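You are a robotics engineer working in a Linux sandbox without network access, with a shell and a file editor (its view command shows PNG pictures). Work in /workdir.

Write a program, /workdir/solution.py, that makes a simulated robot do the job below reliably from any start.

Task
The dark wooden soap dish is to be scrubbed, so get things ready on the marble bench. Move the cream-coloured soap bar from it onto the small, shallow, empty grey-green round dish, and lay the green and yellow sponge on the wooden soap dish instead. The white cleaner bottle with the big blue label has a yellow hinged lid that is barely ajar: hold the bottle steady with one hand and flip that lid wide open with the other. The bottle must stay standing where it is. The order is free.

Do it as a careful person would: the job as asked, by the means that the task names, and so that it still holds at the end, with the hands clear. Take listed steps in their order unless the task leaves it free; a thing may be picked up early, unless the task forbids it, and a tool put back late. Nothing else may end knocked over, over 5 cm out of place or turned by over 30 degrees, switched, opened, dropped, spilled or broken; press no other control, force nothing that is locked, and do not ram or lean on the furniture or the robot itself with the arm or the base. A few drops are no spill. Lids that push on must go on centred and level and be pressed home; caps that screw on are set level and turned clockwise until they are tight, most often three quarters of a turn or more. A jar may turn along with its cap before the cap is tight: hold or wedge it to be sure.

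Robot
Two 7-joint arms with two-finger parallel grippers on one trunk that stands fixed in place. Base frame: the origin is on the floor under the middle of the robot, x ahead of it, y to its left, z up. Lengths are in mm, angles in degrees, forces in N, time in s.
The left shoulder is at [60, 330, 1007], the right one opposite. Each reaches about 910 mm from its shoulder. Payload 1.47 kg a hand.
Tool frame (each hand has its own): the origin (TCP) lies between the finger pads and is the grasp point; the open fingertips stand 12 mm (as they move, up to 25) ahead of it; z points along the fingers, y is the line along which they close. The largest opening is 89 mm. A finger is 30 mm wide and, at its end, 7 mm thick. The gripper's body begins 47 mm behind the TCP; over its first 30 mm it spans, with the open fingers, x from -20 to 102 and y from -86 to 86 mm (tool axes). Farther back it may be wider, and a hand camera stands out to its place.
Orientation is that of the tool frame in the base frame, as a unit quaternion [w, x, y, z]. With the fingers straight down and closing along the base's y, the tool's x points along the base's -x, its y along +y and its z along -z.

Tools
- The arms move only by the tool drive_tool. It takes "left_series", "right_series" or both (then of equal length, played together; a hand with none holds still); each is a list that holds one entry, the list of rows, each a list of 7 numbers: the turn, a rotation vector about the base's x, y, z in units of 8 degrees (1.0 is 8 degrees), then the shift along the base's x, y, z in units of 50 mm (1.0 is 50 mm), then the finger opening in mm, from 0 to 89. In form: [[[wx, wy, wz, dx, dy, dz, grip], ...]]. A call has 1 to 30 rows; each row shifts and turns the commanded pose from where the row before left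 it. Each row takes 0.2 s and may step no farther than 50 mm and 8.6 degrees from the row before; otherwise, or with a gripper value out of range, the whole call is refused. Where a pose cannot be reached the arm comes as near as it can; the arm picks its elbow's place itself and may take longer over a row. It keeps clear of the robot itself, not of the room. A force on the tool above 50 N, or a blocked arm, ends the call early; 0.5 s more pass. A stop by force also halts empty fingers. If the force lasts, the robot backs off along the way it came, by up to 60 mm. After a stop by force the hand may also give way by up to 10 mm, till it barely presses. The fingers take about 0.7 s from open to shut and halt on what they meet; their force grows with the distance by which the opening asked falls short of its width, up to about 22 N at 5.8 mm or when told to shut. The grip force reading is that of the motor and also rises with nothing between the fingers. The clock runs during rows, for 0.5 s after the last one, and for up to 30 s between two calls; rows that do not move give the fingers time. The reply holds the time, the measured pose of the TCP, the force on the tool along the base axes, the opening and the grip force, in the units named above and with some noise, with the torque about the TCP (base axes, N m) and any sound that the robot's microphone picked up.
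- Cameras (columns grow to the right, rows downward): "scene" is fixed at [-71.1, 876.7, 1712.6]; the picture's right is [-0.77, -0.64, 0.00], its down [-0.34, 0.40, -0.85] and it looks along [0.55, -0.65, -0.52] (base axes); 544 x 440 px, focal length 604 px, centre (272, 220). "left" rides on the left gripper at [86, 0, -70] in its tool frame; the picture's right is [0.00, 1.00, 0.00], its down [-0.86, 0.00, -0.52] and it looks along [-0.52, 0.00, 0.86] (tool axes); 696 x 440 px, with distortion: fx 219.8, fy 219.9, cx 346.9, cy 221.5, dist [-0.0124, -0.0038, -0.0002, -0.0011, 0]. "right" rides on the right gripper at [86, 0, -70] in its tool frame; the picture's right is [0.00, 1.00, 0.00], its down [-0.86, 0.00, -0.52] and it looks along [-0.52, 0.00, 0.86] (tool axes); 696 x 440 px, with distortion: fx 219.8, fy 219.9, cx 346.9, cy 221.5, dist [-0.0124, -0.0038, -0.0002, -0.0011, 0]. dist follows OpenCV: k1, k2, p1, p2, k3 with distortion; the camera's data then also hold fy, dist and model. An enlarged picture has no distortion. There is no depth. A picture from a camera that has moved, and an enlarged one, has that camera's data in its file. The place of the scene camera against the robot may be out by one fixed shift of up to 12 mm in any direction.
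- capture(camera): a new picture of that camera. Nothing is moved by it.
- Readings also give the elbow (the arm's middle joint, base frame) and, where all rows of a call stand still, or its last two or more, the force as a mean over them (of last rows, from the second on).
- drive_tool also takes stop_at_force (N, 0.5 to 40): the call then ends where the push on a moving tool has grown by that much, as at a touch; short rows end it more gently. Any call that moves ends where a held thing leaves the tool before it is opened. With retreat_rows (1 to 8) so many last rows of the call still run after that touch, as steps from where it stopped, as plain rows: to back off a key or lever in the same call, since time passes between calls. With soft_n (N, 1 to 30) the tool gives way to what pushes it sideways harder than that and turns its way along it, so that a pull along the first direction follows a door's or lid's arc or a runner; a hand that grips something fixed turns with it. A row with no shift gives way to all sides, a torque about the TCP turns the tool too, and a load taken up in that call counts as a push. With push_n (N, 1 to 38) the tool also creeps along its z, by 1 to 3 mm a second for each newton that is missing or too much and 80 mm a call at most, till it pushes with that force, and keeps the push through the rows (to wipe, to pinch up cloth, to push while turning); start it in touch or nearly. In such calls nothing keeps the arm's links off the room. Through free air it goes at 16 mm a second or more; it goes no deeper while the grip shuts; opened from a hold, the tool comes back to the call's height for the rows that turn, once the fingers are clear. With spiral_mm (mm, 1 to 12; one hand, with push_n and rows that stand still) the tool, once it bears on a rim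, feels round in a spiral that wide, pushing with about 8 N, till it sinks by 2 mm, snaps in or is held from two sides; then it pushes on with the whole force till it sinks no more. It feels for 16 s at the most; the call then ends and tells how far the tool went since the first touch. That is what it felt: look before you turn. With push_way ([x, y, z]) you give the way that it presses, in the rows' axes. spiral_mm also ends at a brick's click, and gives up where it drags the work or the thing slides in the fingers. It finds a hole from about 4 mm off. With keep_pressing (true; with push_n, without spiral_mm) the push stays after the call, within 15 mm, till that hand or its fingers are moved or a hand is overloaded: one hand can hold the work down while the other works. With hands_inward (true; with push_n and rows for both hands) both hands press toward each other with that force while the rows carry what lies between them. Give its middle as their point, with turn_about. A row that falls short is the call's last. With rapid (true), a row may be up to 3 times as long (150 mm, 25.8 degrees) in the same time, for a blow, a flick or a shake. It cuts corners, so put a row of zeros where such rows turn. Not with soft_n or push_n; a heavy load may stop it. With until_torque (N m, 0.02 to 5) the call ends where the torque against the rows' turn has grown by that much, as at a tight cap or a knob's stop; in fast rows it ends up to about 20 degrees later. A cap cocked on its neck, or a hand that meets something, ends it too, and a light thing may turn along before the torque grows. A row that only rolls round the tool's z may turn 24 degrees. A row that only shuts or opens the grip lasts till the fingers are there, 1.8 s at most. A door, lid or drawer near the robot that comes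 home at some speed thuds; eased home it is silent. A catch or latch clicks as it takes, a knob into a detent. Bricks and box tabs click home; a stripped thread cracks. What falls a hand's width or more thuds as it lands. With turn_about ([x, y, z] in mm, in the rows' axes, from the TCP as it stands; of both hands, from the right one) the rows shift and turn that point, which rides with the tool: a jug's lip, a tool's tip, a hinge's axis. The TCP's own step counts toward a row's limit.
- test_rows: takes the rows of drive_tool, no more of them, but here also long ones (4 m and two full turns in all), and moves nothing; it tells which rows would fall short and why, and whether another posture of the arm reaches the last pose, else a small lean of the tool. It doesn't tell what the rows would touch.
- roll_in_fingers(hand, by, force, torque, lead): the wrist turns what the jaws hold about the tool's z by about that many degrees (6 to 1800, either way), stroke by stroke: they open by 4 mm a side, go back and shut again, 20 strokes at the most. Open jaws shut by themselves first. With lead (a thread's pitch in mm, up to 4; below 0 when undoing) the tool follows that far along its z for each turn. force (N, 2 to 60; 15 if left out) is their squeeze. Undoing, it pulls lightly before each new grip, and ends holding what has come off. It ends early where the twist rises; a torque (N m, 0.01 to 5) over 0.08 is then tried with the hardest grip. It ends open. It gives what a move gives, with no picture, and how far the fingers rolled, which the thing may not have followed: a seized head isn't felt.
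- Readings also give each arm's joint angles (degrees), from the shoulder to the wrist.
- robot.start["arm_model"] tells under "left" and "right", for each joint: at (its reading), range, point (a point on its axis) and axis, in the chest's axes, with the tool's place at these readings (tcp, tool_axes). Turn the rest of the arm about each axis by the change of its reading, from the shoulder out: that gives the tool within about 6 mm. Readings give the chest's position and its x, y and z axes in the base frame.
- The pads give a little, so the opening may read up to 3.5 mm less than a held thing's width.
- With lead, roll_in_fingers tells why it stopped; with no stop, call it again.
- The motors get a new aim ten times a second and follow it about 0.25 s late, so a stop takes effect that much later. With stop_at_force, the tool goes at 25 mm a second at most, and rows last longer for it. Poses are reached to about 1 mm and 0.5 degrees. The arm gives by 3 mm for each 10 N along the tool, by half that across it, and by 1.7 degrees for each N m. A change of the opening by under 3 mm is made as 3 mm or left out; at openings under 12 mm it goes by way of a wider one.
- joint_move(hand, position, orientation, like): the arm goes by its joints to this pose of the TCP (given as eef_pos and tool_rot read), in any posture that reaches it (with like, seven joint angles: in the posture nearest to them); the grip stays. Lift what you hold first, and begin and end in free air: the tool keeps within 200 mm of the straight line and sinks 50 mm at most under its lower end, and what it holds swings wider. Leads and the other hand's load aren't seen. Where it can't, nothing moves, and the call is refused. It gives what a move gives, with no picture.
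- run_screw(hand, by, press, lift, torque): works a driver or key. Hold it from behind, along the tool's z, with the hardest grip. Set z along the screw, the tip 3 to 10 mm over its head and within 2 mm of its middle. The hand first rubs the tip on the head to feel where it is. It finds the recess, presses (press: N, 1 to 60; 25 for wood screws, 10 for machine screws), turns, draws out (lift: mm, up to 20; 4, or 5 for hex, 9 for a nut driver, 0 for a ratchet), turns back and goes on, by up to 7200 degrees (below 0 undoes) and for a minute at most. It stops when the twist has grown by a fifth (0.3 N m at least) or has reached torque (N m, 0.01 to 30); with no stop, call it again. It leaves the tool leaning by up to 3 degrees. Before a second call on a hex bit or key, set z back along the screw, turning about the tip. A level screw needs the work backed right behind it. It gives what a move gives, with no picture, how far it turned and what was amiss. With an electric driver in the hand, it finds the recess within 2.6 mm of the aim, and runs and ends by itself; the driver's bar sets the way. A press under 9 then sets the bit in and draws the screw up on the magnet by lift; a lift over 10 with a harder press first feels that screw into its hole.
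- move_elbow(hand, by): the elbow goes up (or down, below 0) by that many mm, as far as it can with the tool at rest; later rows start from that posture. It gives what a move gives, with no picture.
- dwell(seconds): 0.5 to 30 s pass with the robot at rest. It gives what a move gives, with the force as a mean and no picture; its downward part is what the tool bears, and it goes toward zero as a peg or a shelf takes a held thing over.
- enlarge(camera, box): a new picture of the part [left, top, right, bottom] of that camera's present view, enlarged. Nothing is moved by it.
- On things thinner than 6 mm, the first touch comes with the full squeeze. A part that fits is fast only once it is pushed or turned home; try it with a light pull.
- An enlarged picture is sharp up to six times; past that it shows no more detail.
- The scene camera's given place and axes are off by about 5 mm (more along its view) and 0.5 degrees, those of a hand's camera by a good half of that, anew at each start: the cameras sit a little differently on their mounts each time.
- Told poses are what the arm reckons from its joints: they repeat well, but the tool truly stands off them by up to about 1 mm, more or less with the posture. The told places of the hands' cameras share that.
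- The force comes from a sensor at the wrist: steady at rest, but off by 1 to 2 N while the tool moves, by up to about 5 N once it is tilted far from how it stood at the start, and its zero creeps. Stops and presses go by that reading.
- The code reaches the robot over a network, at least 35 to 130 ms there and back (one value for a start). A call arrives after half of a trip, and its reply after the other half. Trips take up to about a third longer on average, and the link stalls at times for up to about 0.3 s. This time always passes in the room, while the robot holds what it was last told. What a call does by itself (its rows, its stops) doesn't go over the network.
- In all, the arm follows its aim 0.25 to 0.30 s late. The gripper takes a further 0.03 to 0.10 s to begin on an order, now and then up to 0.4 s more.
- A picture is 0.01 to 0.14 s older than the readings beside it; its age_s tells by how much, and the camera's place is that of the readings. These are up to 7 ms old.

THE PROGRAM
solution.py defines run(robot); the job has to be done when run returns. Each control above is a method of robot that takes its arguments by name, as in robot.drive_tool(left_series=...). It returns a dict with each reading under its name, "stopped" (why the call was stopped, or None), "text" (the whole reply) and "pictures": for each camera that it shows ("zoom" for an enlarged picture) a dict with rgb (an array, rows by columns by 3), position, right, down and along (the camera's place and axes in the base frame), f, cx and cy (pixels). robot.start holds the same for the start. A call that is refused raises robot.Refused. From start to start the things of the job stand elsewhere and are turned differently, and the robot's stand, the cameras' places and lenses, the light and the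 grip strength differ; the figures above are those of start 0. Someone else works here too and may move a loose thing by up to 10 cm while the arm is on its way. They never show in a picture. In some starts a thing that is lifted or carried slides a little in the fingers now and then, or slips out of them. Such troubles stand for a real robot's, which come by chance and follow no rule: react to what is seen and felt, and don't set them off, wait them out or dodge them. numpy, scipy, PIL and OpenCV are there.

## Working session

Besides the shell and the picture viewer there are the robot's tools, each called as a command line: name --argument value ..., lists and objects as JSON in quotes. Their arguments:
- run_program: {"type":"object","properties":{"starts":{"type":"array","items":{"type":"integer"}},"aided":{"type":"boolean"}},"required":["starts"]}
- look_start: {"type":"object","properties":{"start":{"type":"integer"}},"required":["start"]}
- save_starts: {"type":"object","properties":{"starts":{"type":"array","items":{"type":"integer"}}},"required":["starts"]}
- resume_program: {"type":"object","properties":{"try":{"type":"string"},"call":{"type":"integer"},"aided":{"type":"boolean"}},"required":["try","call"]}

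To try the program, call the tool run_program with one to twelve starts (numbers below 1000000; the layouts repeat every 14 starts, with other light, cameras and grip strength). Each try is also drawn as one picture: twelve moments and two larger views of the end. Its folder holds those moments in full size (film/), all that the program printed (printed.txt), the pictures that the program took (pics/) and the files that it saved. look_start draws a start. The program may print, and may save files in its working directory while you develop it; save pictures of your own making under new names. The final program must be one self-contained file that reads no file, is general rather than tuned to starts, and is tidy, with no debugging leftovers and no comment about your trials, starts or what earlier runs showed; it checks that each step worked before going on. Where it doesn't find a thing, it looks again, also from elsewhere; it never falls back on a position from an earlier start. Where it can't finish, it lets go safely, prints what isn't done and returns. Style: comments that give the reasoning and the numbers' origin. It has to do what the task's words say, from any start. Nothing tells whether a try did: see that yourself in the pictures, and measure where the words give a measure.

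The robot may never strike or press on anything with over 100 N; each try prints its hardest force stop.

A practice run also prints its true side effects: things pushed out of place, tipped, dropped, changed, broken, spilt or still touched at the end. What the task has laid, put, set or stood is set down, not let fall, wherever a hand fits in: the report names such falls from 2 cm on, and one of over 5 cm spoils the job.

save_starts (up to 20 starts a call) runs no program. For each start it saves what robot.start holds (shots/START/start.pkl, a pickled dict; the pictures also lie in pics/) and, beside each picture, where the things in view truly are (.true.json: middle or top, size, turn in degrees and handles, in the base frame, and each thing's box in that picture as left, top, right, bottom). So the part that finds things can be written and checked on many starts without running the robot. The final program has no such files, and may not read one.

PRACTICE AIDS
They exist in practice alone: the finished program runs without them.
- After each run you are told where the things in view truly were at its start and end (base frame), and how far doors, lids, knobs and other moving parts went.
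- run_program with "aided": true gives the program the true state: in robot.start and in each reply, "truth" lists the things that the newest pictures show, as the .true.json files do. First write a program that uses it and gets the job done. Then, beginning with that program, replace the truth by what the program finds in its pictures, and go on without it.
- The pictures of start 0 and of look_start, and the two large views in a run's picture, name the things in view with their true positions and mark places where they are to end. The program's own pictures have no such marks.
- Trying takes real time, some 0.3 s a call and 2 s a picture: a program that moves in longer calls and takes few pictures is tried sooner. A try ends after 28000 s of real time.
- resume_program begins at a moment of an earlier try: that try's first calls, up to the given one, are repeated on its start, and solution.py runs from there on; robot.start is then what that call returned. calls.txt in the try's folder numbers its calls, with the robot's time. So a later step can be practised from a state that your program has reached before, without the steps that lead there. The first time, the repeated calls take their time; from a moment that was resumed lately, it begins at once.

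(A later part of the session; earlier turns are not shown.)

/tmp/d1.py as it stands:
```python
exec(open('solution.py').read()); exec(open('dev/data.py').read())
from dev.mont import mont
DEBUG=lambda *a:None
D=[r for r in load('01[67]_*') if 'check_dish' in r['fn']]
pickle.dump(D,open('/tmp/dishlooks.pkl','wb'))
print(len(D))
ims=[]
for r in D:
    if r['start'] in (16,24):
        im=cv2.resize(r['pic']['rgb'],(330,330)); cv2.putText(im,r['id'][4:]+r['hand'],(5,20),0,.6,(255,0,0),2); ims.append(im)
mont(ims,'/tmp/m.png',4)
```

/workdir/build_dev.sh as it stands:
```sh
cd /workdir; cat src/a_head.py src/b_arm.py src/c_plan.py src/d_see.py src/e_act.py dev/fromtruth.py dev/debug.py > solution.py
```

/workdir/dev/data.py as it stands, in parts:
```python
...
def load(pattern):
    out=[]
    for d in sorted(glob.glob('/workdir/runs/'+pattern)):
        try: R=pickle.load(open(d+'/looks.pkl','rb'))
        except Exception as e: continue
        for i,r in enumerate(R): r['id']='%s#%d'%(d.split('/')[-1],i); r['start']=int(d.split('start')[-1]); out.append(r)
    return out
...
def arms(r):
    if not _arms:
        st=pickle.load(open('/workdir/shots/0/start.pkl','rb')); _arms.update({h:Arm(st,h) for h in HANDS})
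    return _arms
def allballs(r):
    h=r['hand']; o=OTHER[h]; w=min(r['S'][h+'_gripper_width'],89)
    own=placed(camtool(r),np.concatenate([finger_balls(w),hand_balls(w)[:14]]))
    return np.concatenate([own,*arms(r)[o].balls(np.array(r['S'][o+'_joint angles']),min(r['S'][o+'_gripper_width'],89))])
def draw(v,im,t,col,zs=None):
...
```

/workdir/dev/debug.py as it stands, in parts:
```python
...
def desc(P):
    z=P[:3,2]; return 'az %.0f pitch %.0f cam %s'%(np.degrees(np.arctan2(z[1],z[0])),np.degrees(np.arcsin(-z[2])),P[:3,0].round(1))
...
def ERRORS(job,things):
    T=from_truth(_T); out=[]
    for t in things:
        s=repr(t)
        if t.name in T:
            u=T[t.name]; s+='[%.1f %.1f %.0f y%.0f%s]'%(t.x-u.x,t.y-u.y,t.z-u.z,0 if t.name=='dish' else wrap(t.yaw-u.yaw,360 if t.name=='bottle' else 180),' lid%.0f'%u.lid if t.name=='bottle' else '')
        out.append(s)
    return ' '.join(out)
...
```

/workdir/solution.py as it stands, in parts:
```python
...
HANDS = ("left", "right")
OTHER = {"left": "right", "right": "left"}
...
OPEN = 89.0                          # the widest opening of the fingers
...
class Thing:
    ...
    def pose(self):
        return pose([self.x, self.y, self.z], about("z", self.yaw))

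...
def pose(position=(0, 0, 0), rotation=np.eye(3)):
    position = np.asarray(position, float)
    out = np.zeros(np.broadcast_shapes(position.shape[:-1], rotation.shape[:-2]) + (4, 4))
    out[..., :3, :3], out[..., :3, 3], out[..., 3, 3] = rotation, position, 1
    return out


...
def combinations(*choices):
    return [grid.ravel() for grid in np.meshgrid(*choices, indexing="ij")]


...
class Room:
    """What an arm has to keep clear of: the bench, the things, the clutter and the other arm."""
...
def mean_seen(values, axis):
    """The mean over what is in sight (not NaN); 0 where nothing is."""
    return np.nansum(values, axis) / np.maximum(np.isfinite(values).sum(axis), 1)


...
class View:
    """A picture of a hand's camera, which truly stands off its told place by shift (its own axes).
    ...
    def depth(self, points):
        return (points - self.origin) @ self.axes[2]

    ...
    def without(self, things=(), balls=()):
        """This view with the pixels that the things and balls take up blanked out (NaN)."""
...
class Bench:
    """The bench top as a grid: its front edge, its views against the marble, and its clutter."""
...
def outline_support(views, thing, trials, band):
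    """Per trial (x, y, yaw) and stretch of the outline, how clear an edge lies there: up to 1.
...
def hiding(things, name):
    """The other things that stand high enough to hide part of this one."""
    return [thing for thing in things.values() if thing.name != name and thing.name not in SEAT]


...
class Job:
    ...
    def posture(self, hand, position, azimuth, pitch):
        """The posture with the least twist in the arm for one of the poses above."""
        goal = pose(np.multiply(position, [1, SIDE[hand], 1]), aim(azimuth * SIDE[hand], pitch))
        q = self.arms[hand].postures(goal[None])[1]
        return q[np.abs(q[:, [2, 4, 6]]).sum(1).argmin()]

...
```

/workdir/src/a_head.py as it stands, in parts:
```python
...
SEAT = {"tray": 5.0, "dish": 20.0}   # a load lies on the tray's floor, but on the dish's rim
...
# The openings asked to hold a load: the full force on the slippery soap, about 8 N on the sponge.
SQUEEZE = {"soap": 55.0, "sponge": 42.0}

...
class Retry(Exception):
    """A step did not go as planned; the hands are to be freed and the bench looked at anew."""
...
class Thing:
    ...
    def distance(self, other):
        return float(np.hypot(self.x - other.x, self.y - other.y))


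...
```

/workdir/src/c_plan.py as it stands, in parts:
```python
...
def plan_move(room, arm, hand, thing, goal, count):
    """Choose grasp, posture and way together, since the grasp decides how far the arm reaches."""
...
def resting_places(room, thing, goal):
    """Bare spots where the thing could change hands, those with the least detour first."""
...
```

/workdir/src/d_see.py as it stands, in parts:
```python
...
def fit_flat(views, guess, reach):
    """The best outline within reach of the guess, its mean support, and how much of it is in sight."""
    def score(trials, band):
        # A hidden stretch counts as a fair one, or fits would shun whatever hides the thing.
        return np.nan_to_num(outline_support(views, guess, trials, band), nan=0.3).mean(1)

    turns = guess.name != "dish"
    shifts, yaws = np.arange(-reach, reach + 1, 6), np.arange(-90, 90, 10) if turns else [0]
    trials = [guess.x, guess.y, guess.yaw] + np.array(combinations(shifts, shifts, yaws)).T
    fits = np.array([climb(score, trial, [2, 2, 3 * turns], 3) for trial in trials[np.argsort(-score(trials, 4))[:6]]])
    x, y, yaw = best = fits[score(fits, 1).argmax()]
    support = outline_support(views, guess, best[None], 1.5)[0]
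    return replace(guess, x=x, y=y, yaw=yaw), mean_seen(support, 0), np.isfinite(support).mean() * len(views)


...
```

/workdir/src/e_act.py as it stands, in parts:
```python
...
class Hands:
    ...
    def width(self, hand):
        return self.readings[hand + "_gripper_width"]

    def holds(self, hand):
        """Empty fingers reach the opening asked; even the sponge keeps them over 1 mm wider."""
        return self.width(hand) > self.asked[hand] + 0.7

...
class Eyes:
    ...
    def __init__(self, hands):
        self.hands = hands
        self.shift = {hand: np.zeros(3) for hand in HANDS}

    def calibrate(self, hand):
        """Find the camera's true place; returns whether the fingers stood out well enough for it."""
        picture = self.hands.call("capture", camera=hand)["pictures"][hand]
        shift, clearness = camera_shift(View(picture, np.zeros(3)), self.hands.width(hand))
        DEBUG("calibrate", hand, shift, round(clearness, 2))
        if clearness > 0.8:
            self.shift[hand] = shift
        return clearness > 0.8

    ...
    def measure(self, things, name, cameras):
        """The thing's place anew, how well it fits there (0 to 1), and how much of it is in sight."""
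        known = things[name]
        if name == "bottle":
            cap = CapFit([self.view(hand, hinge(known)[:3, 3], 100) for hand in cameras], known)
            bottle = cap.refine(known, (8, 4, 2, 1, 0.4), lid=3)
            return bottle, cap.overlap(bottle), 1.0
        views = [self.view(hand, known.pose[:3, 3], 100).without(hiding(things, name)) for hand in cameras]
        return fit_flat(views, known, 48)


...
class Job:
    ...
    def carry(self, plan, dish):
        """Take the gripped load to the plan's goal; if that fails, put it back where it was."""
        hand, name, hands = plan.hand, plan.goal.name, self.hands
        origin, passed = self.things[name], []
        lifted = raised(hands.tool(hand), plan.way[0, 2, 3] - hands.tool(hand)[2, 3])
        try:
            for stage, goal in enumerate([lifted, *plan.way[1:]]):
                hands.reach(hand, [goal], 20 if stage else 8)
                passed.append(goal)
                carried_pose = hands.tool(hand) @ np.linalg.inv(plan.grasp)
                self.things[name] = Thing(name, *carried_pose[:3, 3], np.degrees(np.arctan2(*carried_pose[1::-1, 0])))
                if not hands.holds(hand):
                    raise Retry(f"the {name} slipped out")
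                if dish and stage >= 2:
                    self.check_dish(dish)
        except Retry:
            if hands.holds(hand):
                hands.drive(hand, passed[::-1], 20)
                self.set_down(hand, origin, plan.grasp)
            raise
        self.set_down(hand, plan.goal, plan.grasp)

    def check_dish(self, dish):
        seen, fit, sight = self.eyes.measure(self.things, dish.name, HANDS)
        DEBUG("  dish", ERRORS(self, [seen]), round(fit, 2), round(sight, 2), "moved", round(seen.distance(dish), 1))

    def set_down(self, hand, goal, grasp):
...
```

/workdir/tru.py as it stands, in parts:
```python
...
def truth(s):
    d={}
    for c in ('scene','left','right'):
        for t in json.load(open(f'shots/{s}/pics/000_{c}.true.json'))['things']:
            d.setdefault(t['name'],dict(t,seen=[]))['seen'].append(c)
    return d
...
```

View /tmp/m.png

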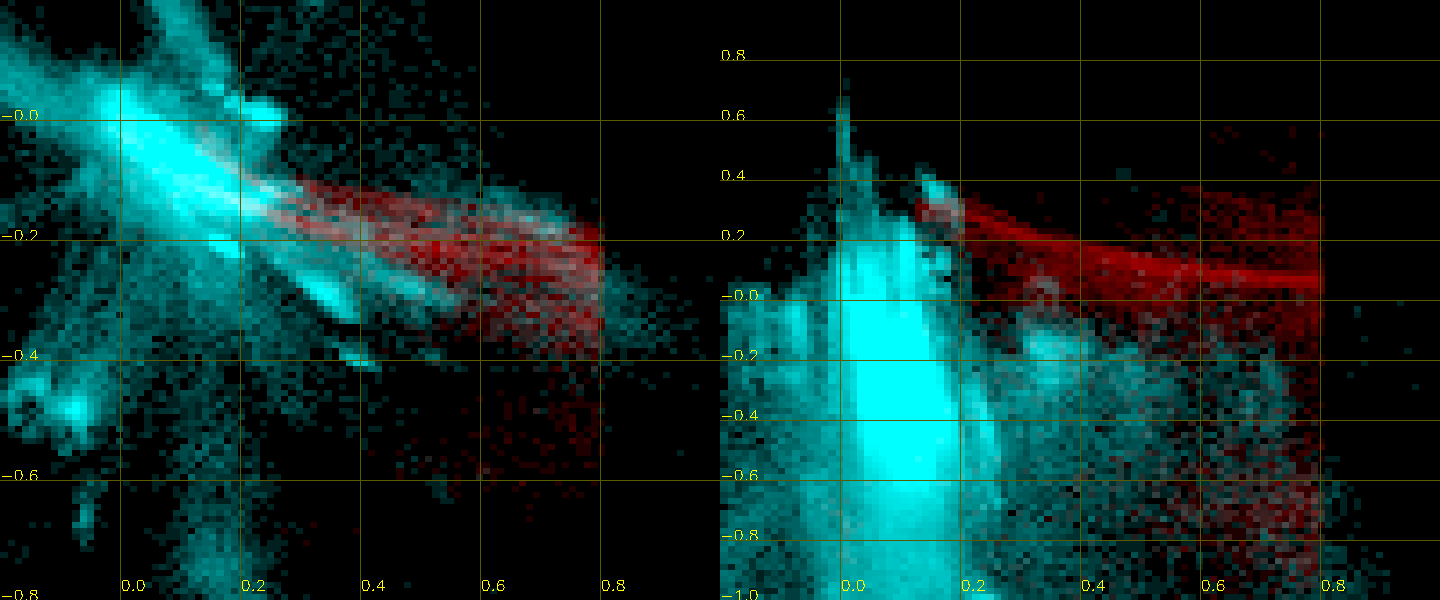

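```bash
cd /workdir && sed -i '1i import sys; sys.path.insert(0,"/workdir")' /tmp/d1.py && python3 /tmp/d1.py
```

```text
104
```

View /tmp/m.png

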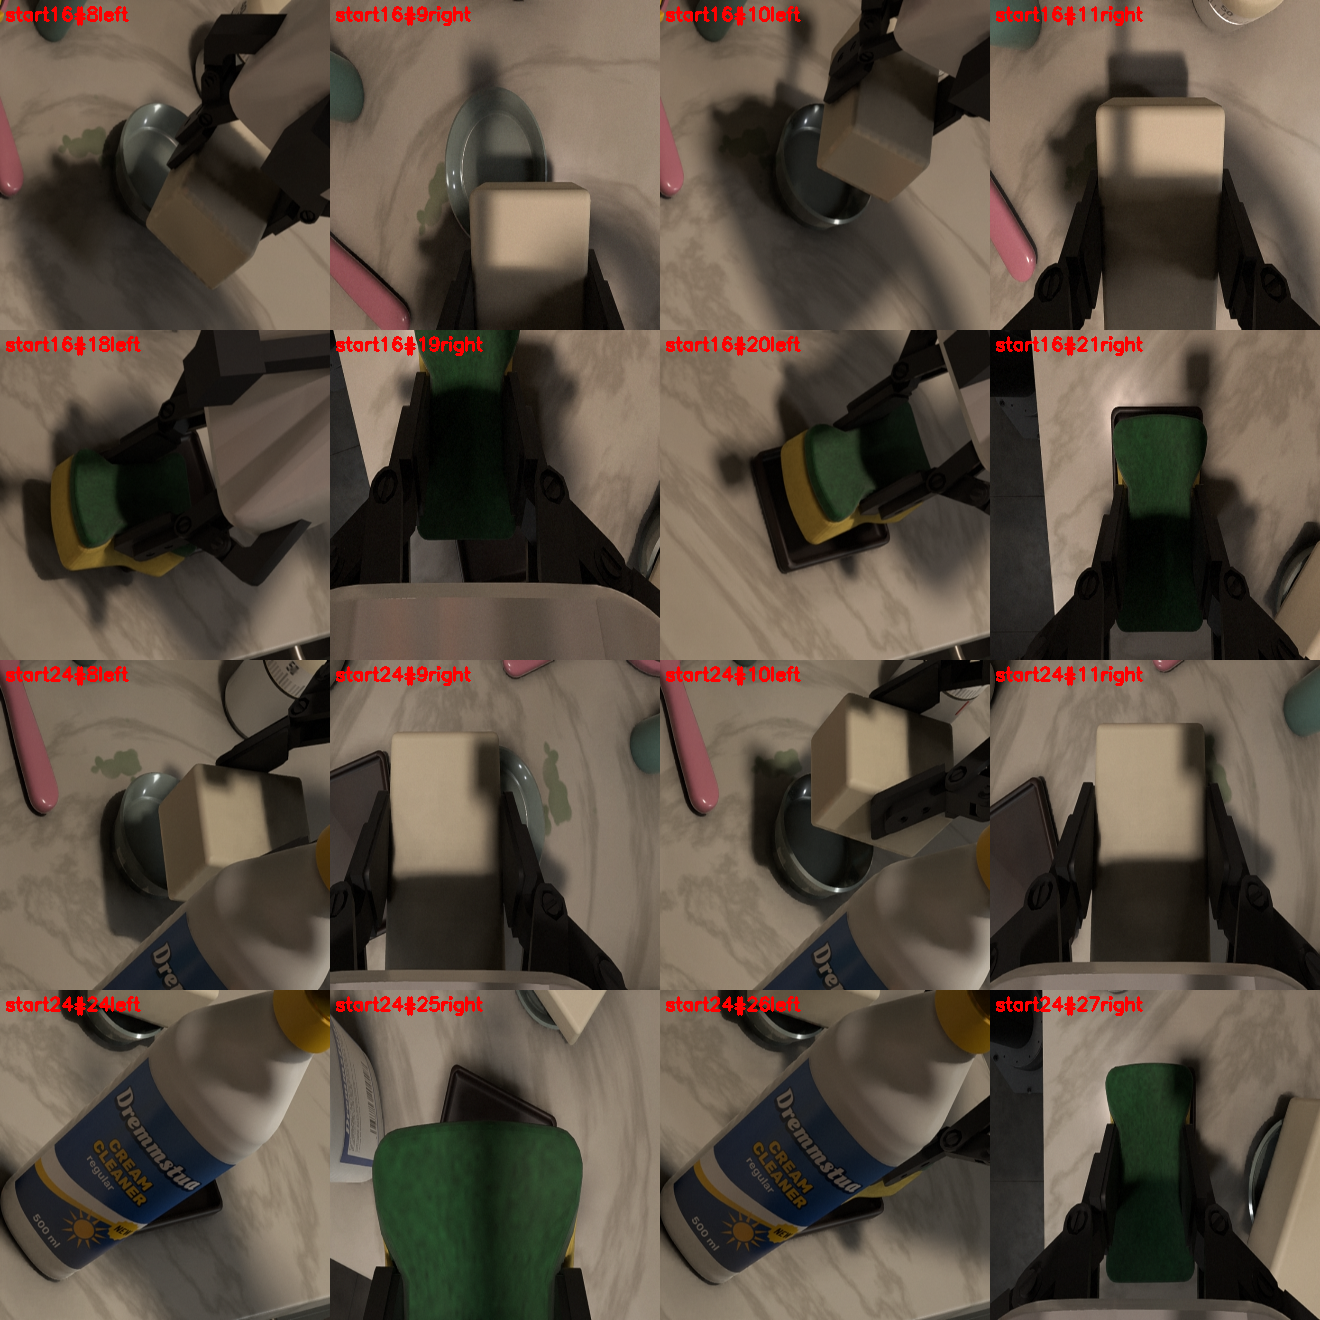

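```bash
cd /workdir && cat > /tmp/d2.py <<'EOF'
import sys; sys.path.insert(0,"/workdir")
exec(open('solution.py').read()); exec(open('dev/data.py').read())
DEBUG=lambda *a:None
D=pickle.load(open('/tmp/dishlooks.pkl','rb'))
rng=np.random.default_rng(1)
def mkview(r,known,things):
    v=View(r['pic'],r['shift']); A=arms(r)
    balls=np.concatenate([np.concatenate(A[h].balls(np.array(r['S'][h+'_joint angles']),min(r['S'][h+'_gripper_width'],89))) for h in HANDS])
    d=v.depth(balls[:,:3]); depth=v.depth(known.pose[:3,3])
    return v.without(balls=balls[(d>balls[:,3]+10)&(d<depth)]).without(hiding(things,known.name))
def inplace(views,known):
    tr=np.array([known.x,known.y,known.yaw])+np.array(combinations(np.arange(-6,7,2),np.arange(-6,7,2),[-3,0,3] if known.name=='tray' else [0])).T
    s=outline_support(views,known,tr,1.5)
    k=np.nan_to_num(s,nan=.3).mean(1).argmax()
    return mean_seen(s[k],0),np.isfinite(s[k]).mean()*len(views)
rows=[];fake=[]
for a,b in zip(D[::2],D[1::2]):
    things={n:Thing(**t) for n,t in a['things'].items()}
    name='dish' if int(a['id'].split('#')[1])<15 else 'tray'
    known=things[name]; views=[mkview(r,known,things) for r in (a,b)]
    f,s=inplace(views,known); rows.append((a['id'],name,f,s))
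    for _ in range(20):
        an=rng.uniform(0,6.28); d=rng.uniform(25,70)
        k=replace(known,x=known.x+d*np.cos(an),y=known.y+d*np.sin(an),yaw=known.yaw+rng.normal()*15)
        fake.append((name,*inplace(views,k)))
for name in ('dish','tray'):
    print(name,' '.join('%.2f/%.2f'%(r[2],r[3]) for r in sorted(rows,key=lambda r:r[2]) if r[1]==name))
    F=np.array([f[1:] for f in fake if f[0]==name])
    for lo,hi in((0,.2),(.2,.4),(.4,.7),(.7,3)):
        m=(F[:,1]>=lo)&(F[:,1]<hi); print('  fake sight',lo,hi,m.sum(),m.any() and np.percentile(F[m,0],[10,50,75,90,99]).round(2).tolist())
EOF
python3 /tmp/d2.py
```

```text
dish 0.42/0.08 0.60/0.58 0.61/0.54 0.63/0.17 0.63/0.54 0.63/0.71 0.64/0.54 0.65/0.33 0.67/0.17 0.67/1.08 0.71/0.79 0.73/0.29 0.73/0.88 0.73/0.21 0.74/1.71 0.77/0.96 0.77/0.21 0.79/0.25 0.80/0.88 0.80/0.96 0.84/0.92 0.85/0.12 0.92/0.50 0.94/0.21 0.95/0.42 0.95/0.29
  fake sight 0 0.2 64 [0.0, 0.36, 0.53, 0.59, 0.86]
  fake sight 0.2 0.4 88 [0.18, 0.35, 0.42, 0.52, 0.61]
  fake sight 0.4 0.7 129 [0.14, 0.28, 0.34, 0.39, 0.45]
  fake sight 0.7 3 239 [0.12, 0.21, 0.27, 0.33, 0.42]
tray 0.72/0.17 0.75/0.71 0.84/1.21 0.85/0.17 0.85/0.25 0.88/0.38 0.88/2.00 0.92/0.33 0.92/0.54 0.92/0.54 0.93/0.54 0.94/0.33 0.94/0.75 0.94/0.67 0.95/0.58 0.95/0.79 0.95/1.00 0.96/0.29 0.96/1.42 0.96/0.46 0.96/2.00 0.97/0.50 0.97/0.50 0.97/0.50 0.97/0.46 0.99/0.08
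  fake sight 0 0.2 58 [0.0, 0.46, 0.67, 0.79, 0.99]
  fake sight 0.2 0.4 100 [0.12, 0.41, 0.56, 0.72, 0.9]
  fake sight 0.4 0.7 135 [0.11, 0.24, 0.33, 0.44, 0.65]
  fake sight 0.7 3 227 [0.09, 0.18, 0.27, 0.36, 0.48]
```

```bash
cd /workdir && grep -H -E " plan | hold " runs/016_start1/log.txt runs/017_start*/log.txt | sed 's#runs/01._##; s#/log.txt##' | python3 -c "
import sys,re
for l in sys.stdin:
    m=re.search(r'\[\[.*\]\]',l)
    if m:
        w=eval(m.group(0)); l=l[:m.start()]+' z %d->%d'%(w[0][2],w[1][2])
    print(re.sub(r'cam \[[^]]*\]','',l.strip()))
"; cat > /tmp/sc.py <<'EOF'
import sys; sys.path.insert(0,"/workdir")
exec(open('solution.py').read())
DEBUG=lambda *a:None
def scene(s):
    f,x,y,d,T=pickle.load(open(f'/tmp/scene{s}.pkl','rb')); b=Bench.__new__(Bench); b.front,b.x,b.y,b.distances=f,x,y,d
    return b,{n:Thing(**t) for n,t in T.items()}
class R: pass
r=R(); r.start=pickle.load(open('shots/0/start.pkl','rb')); J=Job(r)
def rooms(things,bench): return {OTHER[h]:Room(things,bench,np.concatenate(a.balls(J.posture(h,*J.PARKED),OPEN))) for h,a in J.arms.items()}
EOF
python3 - <<'EOF'
exec(open('/tmp/sc.py').read())
for s in range(14):
    b,T=scene(s); print(s,b.front,*T.values())
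EOF
```

```text
start1:   19 plan soap right 0.8 soap(815 -278 860 y21) az 90 pitch 70   z 917->917
start1:   57 plan sponge left 0.4 sponge(657 241 840 y54) az 154 pitch 90   z 902->902
start1:  101 plan sponge right 4.6 sponge(680 -200 845 y90) az 54 pitch 50   z 907->907
start1:  154 hold right 2.7 az -90 pitch 15  [  0.   19.5 125. ] flip az 180 pitch 32 
start14:   22 plan soap right 0.7 soap(761 -218 860 y73) az 90 pitch 70   z 917->917
start14:   64 plan sponge left 0.3 sponge(626 214 840 y36) az 56 pitch 90   z 902->902
start14:  114 plan sponge right 4.3 sponge(630 -198 845 y90) az 35 pitch 50   z 907->907
start14:  160 hold left 2.7 az -90 pitch -0  [ 0. 12. 90.] flip az -165 pitch 31 
start16:   19 plan soap right 0.8 soap(792 -223 860 y-34) az -90 pitch 70   z 917->917
start16:   61 plan sponge right 1.3 sponge(631 -152 845 y90) az 38 pitch 70   z 906->906
start16:  106 hold right 8.6 az 180 pitch 15  [ 7.5 -0.  90. ] flip az 135 pitch 33 
start17:   22 plan soap right 0.7 soap(783 -314 860 y10) az 90 pitch 80   z 915->915
start17:   62 plan sponge left 3.1 sponge(756 7 840 y-91) az -55 pitch 40   z 906->906
start17:  117 plan sponge left 14.4 sponge(717 -137 840 y4) az -89 pitch 40   z 906->1136
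start17:  173 plan sponge right 0.7 sponge(632 -248 845 y-90) az 6 pitch 80   z 905->905
start17:  212 hold left 2.8 az 90 pitch -0  [ -0. -12.  90.] flip az 150 pitch 28 
start18:   21 plan soap right 0.7 soap(764 -220 860 y64) az 90 pitch 70   z 917->917
start18:   62 plan sponge left 4.8 sponge(683 -49 840 y16) az 37 pitch 70   z 906->996
start18:  115 plan sponge right 0.7 sponge(633 -200 845 y90) az 15 pitch 80   z 905->905
start18:  156 hold left 2.7 az 90 pitch 15  [ -0.  -19.5 125. ] flip az 180 pitch 32 
start19:   19 plan soap right 1.2 soap(818 -269 860 y7) az 90 pitch 60   z 918->918
start19:   59 plan sponge right 2.2 sponge(630 -200 845 y90) az -20 pitch 60   z 907->907
start19:  104 hold right 5.1 az 90 pitch -0  [ -0. -12. 125.] flip az -75 pitch -0 
start20:   19 plan soap right 0.8 soap(778 -80 860 y-120) az 89 pitch 60   z 918->918
start20:   61 plan sponge left 3.0 sponge(628 0 845 y-90) az -88 pitch 90   z 902->902
start20:  103 hold right 2.7 az -90 pitch 15  [  0.   19.5 125. ] flip az 180 pitch 32 
start21:   23 plan soap right 0.6 soap(764 -262 860 y30) az 90 pitch 80   z 915->915
start21:   66 plan sponge left 2.7 sponge(632 -201 845 y-90) az -16 pitch 60   z 907->907
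start21:  109 hold left 3.4 az 90 pitch 15  [ -0.  -19.5 125. ] flip az 165 pitch 31 
start22:   19 plan soap right 0.7 soap(782 -258 860 y55) az 90 pitch 70   z 917->917
start22:   60 plan sponge left 0.8 sponge(587 165 840 y158) az 91 pitch 90   z 902->902
start22:  110 plan sponge right 10.0 sponge(628 -198 845 y90) az -21 pitch 40   z 906->1136
start22:  169 hold left 2.7 az 90 pitch 15  [ -0.  -19.5 125. ] flip az -135 pitch 23 
start23:   22 plan soap right 0.9 soap(808 -218 860 y-185) az 89 pitch 70   z 917->917
start23:   63 plan sponge left 5.0 sponge(632 -151 845 y-90) az -9 pitch 60   z 907->997
start23:  128 hold left 3.0 az 90 pitch -0  [ -0. -12.  90.] flip az 150 pitch 28 
start24:   18 plan soap right 0.9 soap(809 -272 860 y-115) az 92 pitch 50   z 918->918
start24:   60 plan sponge left 0.2 sponge(640 29 840 y-48) az 118 pitch 90   z 902->902
start24:  106 plan sponge right 9.7 sponge(679 -251 845 y90) az -49 pitch 60   z 907->1137
start24:  158 hold right 2.7 az -90 pitch 15  [  0.   19.5 125. ] flip az 180 pitch 32 
start25:   19 plan soap right 1.2 soap(822 -268 860 y-158) az 90 pitch 60   z 918->918
start25:   60 plan sponge right 5.8 sponge(632 -200 845 y90) az 20 pitch 40   z 906->906
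start25:  122 hold right 5.2 az 90 pitch -0  [ -0. -12. 125.] flip az -60 pitch -0 
start26:   19 plan soap right 0.9 soap(828 -280 860 y45) az 90 pitch 60   z 918->918
start26:   61 plan sponge left 9.9 sponge(651 -35 840 y-14) az -53 pitch 50   z 907->932
start26:  117 plan sponge right 5.0 sponge(680 -200 845 y91) az -13 pitch 40   z 906->906
start26:  185 hold right 2.7 az -90 pitch 15  [  0.   19.5 125. ] flip az 180 pitch 32 
0 516.0 bottle(664 5 840 y133 lid20) sponge(652 312 840 y56) soap(627 -200 845 y90) dish(759 -220 840 y0) tray(628 -200 840 y90)
1 568.0 bottle(701 46 840 y185 lid23) sponge(672 311 840 y-26) soap(678 -200 845 y-90) dish(817 -279 840 y0) tray(679 -200 840 y-90)
2 520.0 bottle(760 142 840 y197 lid20) sponge(564 215 840 y37) soap(632 -151 845 y-90) dish(794 -220 840 y0) tray(632 -152 840 y-90)
3 516.0 bottle(624 -1 840 y312 lid23) sponge(639 232 840 y-55) soap(628 -251 845 y-90) dish(782 -317 840 y0) tray(630 -252 840 y-90)
4 518.0 bottle(568 111 840 y262 lid18) sponge(800 246 840 y37) soap(629 -200 845 y-91) dish(760 -221 840 y0) tray(630 -200 840 y-90)
5 518.0 bottle(695 -79 840 y341 lid19) sponge(598 84 840 y-20) soap(629 -199 845 y-90) dish(818 -272 840 y0) tray(630 -200 840 y-90)
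6 518.0 bottle(679 148 840 y188 lid17) sponge(598 244 840 y-88) soap(628 -2 845 y90) dish(778 -81 840 y0) tray(629 -2 840 y90)
7 518.0 bottle(773 16 840 y207 lid16) sponge(584 252 840 y-16) soap(630 -196 845 y-90) dish(762 -258 840 y0) tray(630 -198 840 y-90)
8 518.0 bottle(624 17 840 y213 lid25) sponge(604 269 840 y-89) soap(630 -200 845 y-90) dish(787 -260 840 y0) tray(630 -200 840 y-90)
9 518.0 bottle(644 187 840 y238 lid20) sponge(694 353 840 y-10) soap(630 -150 845 y-91) dish(806 -217 840 y0) tray(630 -151 840 y-90)
10 568.0 bottle(661 -122 840 y121 lid22) sponge(636 59 840 y-62) soap(678 -250 845 y-89) dish(810 -270 840 y0) tray(680 -252 840 y-87)
11 518.0 bottle(691 -73 840 y332 lid20) sponge(674 54 840 y20) soap(630 -200 845 y90) dish(822 -272 840 y0) tray(630 -201 840 y90)
12 568.0 bottle(675 89 840 y189 lid22) sponge(733 324 840 y-55) soap(680 -197 845 y90) dish(830 -277 840 y0) tray(680 -198 840 y90)
13 518.0 bottle(571 55 840 y79 lid23) sponge(728 91 840 y71) soap(630 -199 845 y90) dish(790 -259 840 y0) tray(630 -200 840 y90)
```

```bash
cd /workdir && cat tru.py && python3 - <<'EOF'
import sys; sys.path.insert(0,'/workdir')
import pickle,glob,numpy as np
from tru import truth
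for d in sorted(glob.glob('runs/01[57]_*')):
    s=int(d.split('start')[-1])
    try: R=pickle.load(open(d+'/looks.pkl','rb'))
    except Exception as e: print(d,e); continue
    T0=truth(s); out=[]
    first={}
    for r in R:
        for n,t in r['T'].items(): first.setdefault(n,t)
    for n,t in first.items():
        if n in T0 and 'centre' in t:
            e=np.linalg.norm(np.subtract(t['centre'],T0[n]['centre']))
            if e>2: out.append(('early',n,round(e)))
    for n,t in R[-1]['T'].items():
        if n in T0 and 'centre' in t and n not in('soap bar','sponge','cream cleaner flip lid'):
            e=np.linalg.norm(np.subtract(t['centre'],T0[n]['centre']))
            if e>3: out.append(('late',n,round(e)))
    print(d,out)
EOF
```

```text
import json,pickle,sys
import numpy as np
def truth(s):
    d={}
    for c in ('scene','left','right'):
        for t in json.load(open(f'shots/{s}/pics/000_{c}.true.json'))['things']:
            d.setdefault(t['name'],dict(t,seen=[]))['seen'].append(c)
    return d
if __name__=='__main__':
  for s in map(int,sys.argv[1:]):
    st=pickle.load(open(f'shots/{s}/start.pkl','rb'))
    print('==',s,st['left_eef_pos'],st['right_eef_pos'],st['chest position'],st['pictures']['scene']['position'],st['pictures']['scene']['f'], st['pictures']['left']['f'])
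    for n,t in sorted(truth(s).items()):
        print('  ',n,{k:v for k,v in t.items() if k not in('name','box','tilt','moves','shut_open')})
runs/015_start1 []
runs/015_start10 []
runs/015_start11 []
runs/015_start12 []
runs/015_start13 []
runs/015_start3 []
runs/015_start4 []
runs/015_start5 []
runs/015_start6 []
runs/015_start7 []
runs/015_start8 []
runs/015_start9 []
runs/017_start14 []
runs/017_start16 []
runs/017_start17 []
runs/017_start18 []
runs/017_start19 []
runs/017_start20 []
runs/017_start21 []
runs/017_start22 []
runs/017_start23 []
runs/017_start24 []
runs/017_start25 []
runs/017_start26 []
```

```bash
cd /workdir && cat > /tmp/b1.py <<'EOF'
exec(open('/tmp/sc.py').read())
def best_move(rm,start,end,count):
    plans=[plan_move(rm[h],J.arms[h],h,start,end,count) for h in HANDS]
    return min(filter(None,plans),key=lambda p:p.cost,default=None)
def show(p,t,b):
    w=p.way@np.linalg.inv(p.grasp)
    return '%s %.1f %s edge %.0f z %.0f'%(p.hand,p.cost,desc(t.pose@p.grasp)[:18],w[:,0,3].min()-b.front,w[:,2,3].max()-840)
if __name__=='__main__':
 for s in map(int,sys.argv[1:]):
    b,T=scene(s); d=T['dish']; T['soap']=Thing('soap',d.x,d.y,860,0.); t=T['tray']; goal=Thing('sponge',t.x,t.y,845,t.yaw); th=T['sponge']
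    rm=rooms(T,b); t0=time.time()
    p=best_move(rm,th,goal,10000); print('==',s,'direct',p and show(p,th,b),round(time.time()-t0,1))
    res=[]
    for spot in resting_places(replace(rm['left'],other_arm=None),th,goal)[:160]:
        p2=best_move(rm,spot,goal,1000)
        if p2 and p2.cost<9:
            p1=best_move(rm,th,spot,1000)
            if p1: res.append((p1.cost+p2.cost,spot,show(p1,th,b),show(p2,spot,b)))
    res.sort(key=lambda r:r[0]); print(len(res),round(time.time()-t0))
    for r in res[:4]: print('   %.1f'%r[0],*r[1:],sep=' | ')
    sys.stdout.flush()
EOF
export OMP_NUM_THREADS=1; (python3 /tmp/b1.py 3 8 9 > /tmp/o1.txt &  python3 /tmp/b1.py 10 4 12 > /tmp/o2.txt; wait); cat /tmp/o1.txt /tmp/o2.txt
```

```text
== 3 direct None 2.4
18 58
   8.7 | sponge(572 240 840 y56) | left 0.4 az -55 pitch 90 ca edge 56 z 30 | right 8.3 az 56 pitch 70 cam edge 56 z 260
   8.8 | sponge(577 256 840 y55) | left 0.4 az 125 pitch 90 ca edge 61 z 30 | right 8.4 az 55 pitch 60 cam edge 61 z 260
   8.8 | sponge(612 257 840 y54) | left 0.3 az 125 pitch 90 ca edge 96 z 30 | right 8.5 az 54 pitch 60 cam edge 96 z 260
   8.8 | sponge(635 222 840 y42) | left 0.3 az 125 pitch 90 ca edge 119 z 30 | right 8.5 az 42 pitch 60 cam edge 83 z 260
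== 8 direct right 19.0 az 91 pitch 50 cam edge 44 z 260 4.7
13 52
   8.7 | sponge(591 268 840 y54) | left 0.2 az 91 pitch 90 cam edge 73 z 30 | right 8.5 az 54 pitch 60 cam edge 59 z 260
   8.8 | sponge(643 249 840 y15) | left 0.3 az -89 pitch 90 ca edge 86 z 30 | right 8.4 az 15 pitch 50 cam edge 112 z 260
   8.8 | sponge(621 281 840 y51) | left 0.2 az 91 pitch 90 cam edge 86 z 30 | right 8.6 az 51 pitch 50 cam edge 103 z 260
   8.9 | sponge(603 217 840 y2) | left 0.4 az -89 pitch 90 ca edge 85 z 30 | right 8.6 az 2 pitch 60 cam  edge 70 z 260
== 9 direct left 8.7 az -9 pitch 70 cam edge 112 z 260 2.1
56 64
   7.8 | sponge(773 333 840 y-48) | left 0.6 az -10 pitch 80 ca edge 176 z 30 | left 7.3 az -48 pitch 50 ca edge 112 z 120
   8.1 | sponge(578 404 840 y-10) | left 0.4 az -10 pitch 90 ca edge 60 z 30 | left 7.7 az -10 pitch 70 ca edge 11 z 30
   8.1 | sponge(583 398 840 y-27) | left 0.4 az -10 pitch 90 ca edge 65 z 30 | left 7.7 az -27 pitch 50 ca edge 13 z 30
   8.2 | sponge(603 362 840 y-37) | left 0.3 az -10 pitch 90 ca edge 85 z 30 | left 7.8 az -37 pitch 70 ca edge 10 z 30
== 10 direct None 2.1
3 25
   9.0 | sponge(697 78 840 y8) | left 0.5 az -62 pitch 80 ca edge 68 z 30 | right 8.5 az 8 pitch 50 cam  edge 112 z 260
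   9.4 | sponge(715 108 840 y-15) | left 0.5 az -62 pitch 80 ca edge 68 z 30 | right 8.9 az -15 pitch 50 ca edge 112 z 260
   9.4 | sponge(708 86 840 y22) | left 0.6 az -62 pitch 80 ca edge 68 z 30 | right 8.9 az 22 pitch 50 cam edge 72 z 260
== 4 direct left 9.7 az 37 pitch 60 cam edge 112 z 120 1.8
37 64
   4.8 | sponge(653 -79 840 y10) | left 4.2 az 37 pitch 70 cam edge 135 z 120 | right 0.6 az 10 pitch 90 cam edge 112 z 30
   5.1 | sponge(668 -53 840 y39) | left 4.5 az 37 pitch 70 cam edge 150 z 120 | right 0.6 az -141 pitch nan  edge 112 z 30
   5.2 | sponge(635 -21 840 y36) | left 4.4 az 37 pitch 70 cam edge 117 z 120 | right 0.8 az 36 pitch 80 cam edge 112 z 30
   5.3 | sponge(681 -54 840 y34) | left 4.7 az 37 pitch 70 cam edge 163 z 120 | right 0.7 az 34 pitch 80 cam edge 112 z 30
== 12 direct None 3.0
16 37
   8.3 | sponge(626 275 840 y33) | left 0.9 az 125 pitch 90 ca edge 58 z 30 | right 7.4 az 33 pitch 40 cam edge 18 z 30
   9.3 | sponge(687 -80 840 y10) | left 8.5 az -55 pitch 40 ca edge 119 z 260 | right 0.8 az 10 pitch 80 cam edge 112 z 30
   9.5 | sponge(721 -74 840 y3) | left 8.8 az -55 pitch 50 ca edge 153 z 260 | right 0.7 az 3 pitch 80 cam  edge 112 z 30
   9.6 | sponge(645 -74 840 y23) | left 9.1 az -55 pitch 50 ca edge 77 z 260 | right 0.5 az -157 pitch 90 c edge 77 z 30<string>:1374: RuntimeWarning: invalid value encountered in arcsin
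```

```bash
cd /workdir && python3 - <<'EOF'
import re
def sub(f,a,b):
    s=open(f).read(); assert s.count(a)==1,(f,a,s.count(a)); open(f,'w').write(s.replace(a,b))
sub('src/d_see.py','''    """The best outline within reach of the guess, its mean support, and how much of it is in sight."""''',
'''    """The best outline within reach of the guess, its mean support, and how much of it is in sight.

    With no reach the guess is only refined, by up to 7 mm and 10 degrees.
    """''')
sub('src/d_see.py','np.arange(-90, 90, 10) if turns else [0]','np.arange(-90, 90, 10) if turns and reach else [0]')
sub('src/e_act.py','''        return fit_flat(views, known, 48)''','''        return fit_flat(views, known, 0 if name in SEAT else 48)''')
sub('src/e_act.py','''        seen, fit, sight = self.eyes.measure(self.things, dish.name, HANDS)
        DEBUG("  dish", ERRORS(self, [seen]), round(fit, 2), round(sight, 2), "moved", round(seen.distance(dish), 1))
''','''        """The load hides most of the dish, but a quarter of its rim tells whether it is still there."""
        seen, fit, sight = self.eyes.measure(self.things, dish.name, HANDS)
        DEBUG("  dish", ERRORS(self, [seen]), round(fit, 2), round(sight, 2), "moved", round(seen.distance(dish), 1))
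        if sight > 0.25 and fit < 0.48:      # a rim scores 0.6 or more, bare marble about 0.3
            raise Retry(f"the {dish.name} has been moved")
''')
sub('src/e_act.py','''        self.shift = {hand: np.zeros(3) for hand in HANDS}

    def calibrate(self, hand):
        """Find the camera's true place; returns whether the fingers stood out well enough for it."""''','''        self.shift = {hand: np.zeros(3) for hand in HANDS}
        self.clearness = {hand: 0.6 for hand in HANDS}   # with less, the told place is the better one

    def calibrate(self, hand):
        """Find the camera's true place; returns whether the fingers stood out clearly for it."""''')
sub('src/e_act.py','''        if clearness > 0.8:
            self.shift[hand] = shift
''','''        if clearness > self.clearness[hand]:
            self.shift[hand], self.clearness[hand] = shift, clearness
''')
sub('src/a_head.py','"sponge": 42.0}','"sponge": 36.0}')
sub('src/e_act.py','''                if not hands.holds(hand):
                    raise Retry(f"the {name} slipped out")''','''                DEBUG("   carry", stage, hands.width(hand), hands.readings[hand + "_grasp_force"], hands.readings[hand + "_force"])
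                if not hands.holds(hand):
                    raise Retry(f"the {name} slipped out")''')
EOF
sh build_dev.sh
```

```text
(no output)
```

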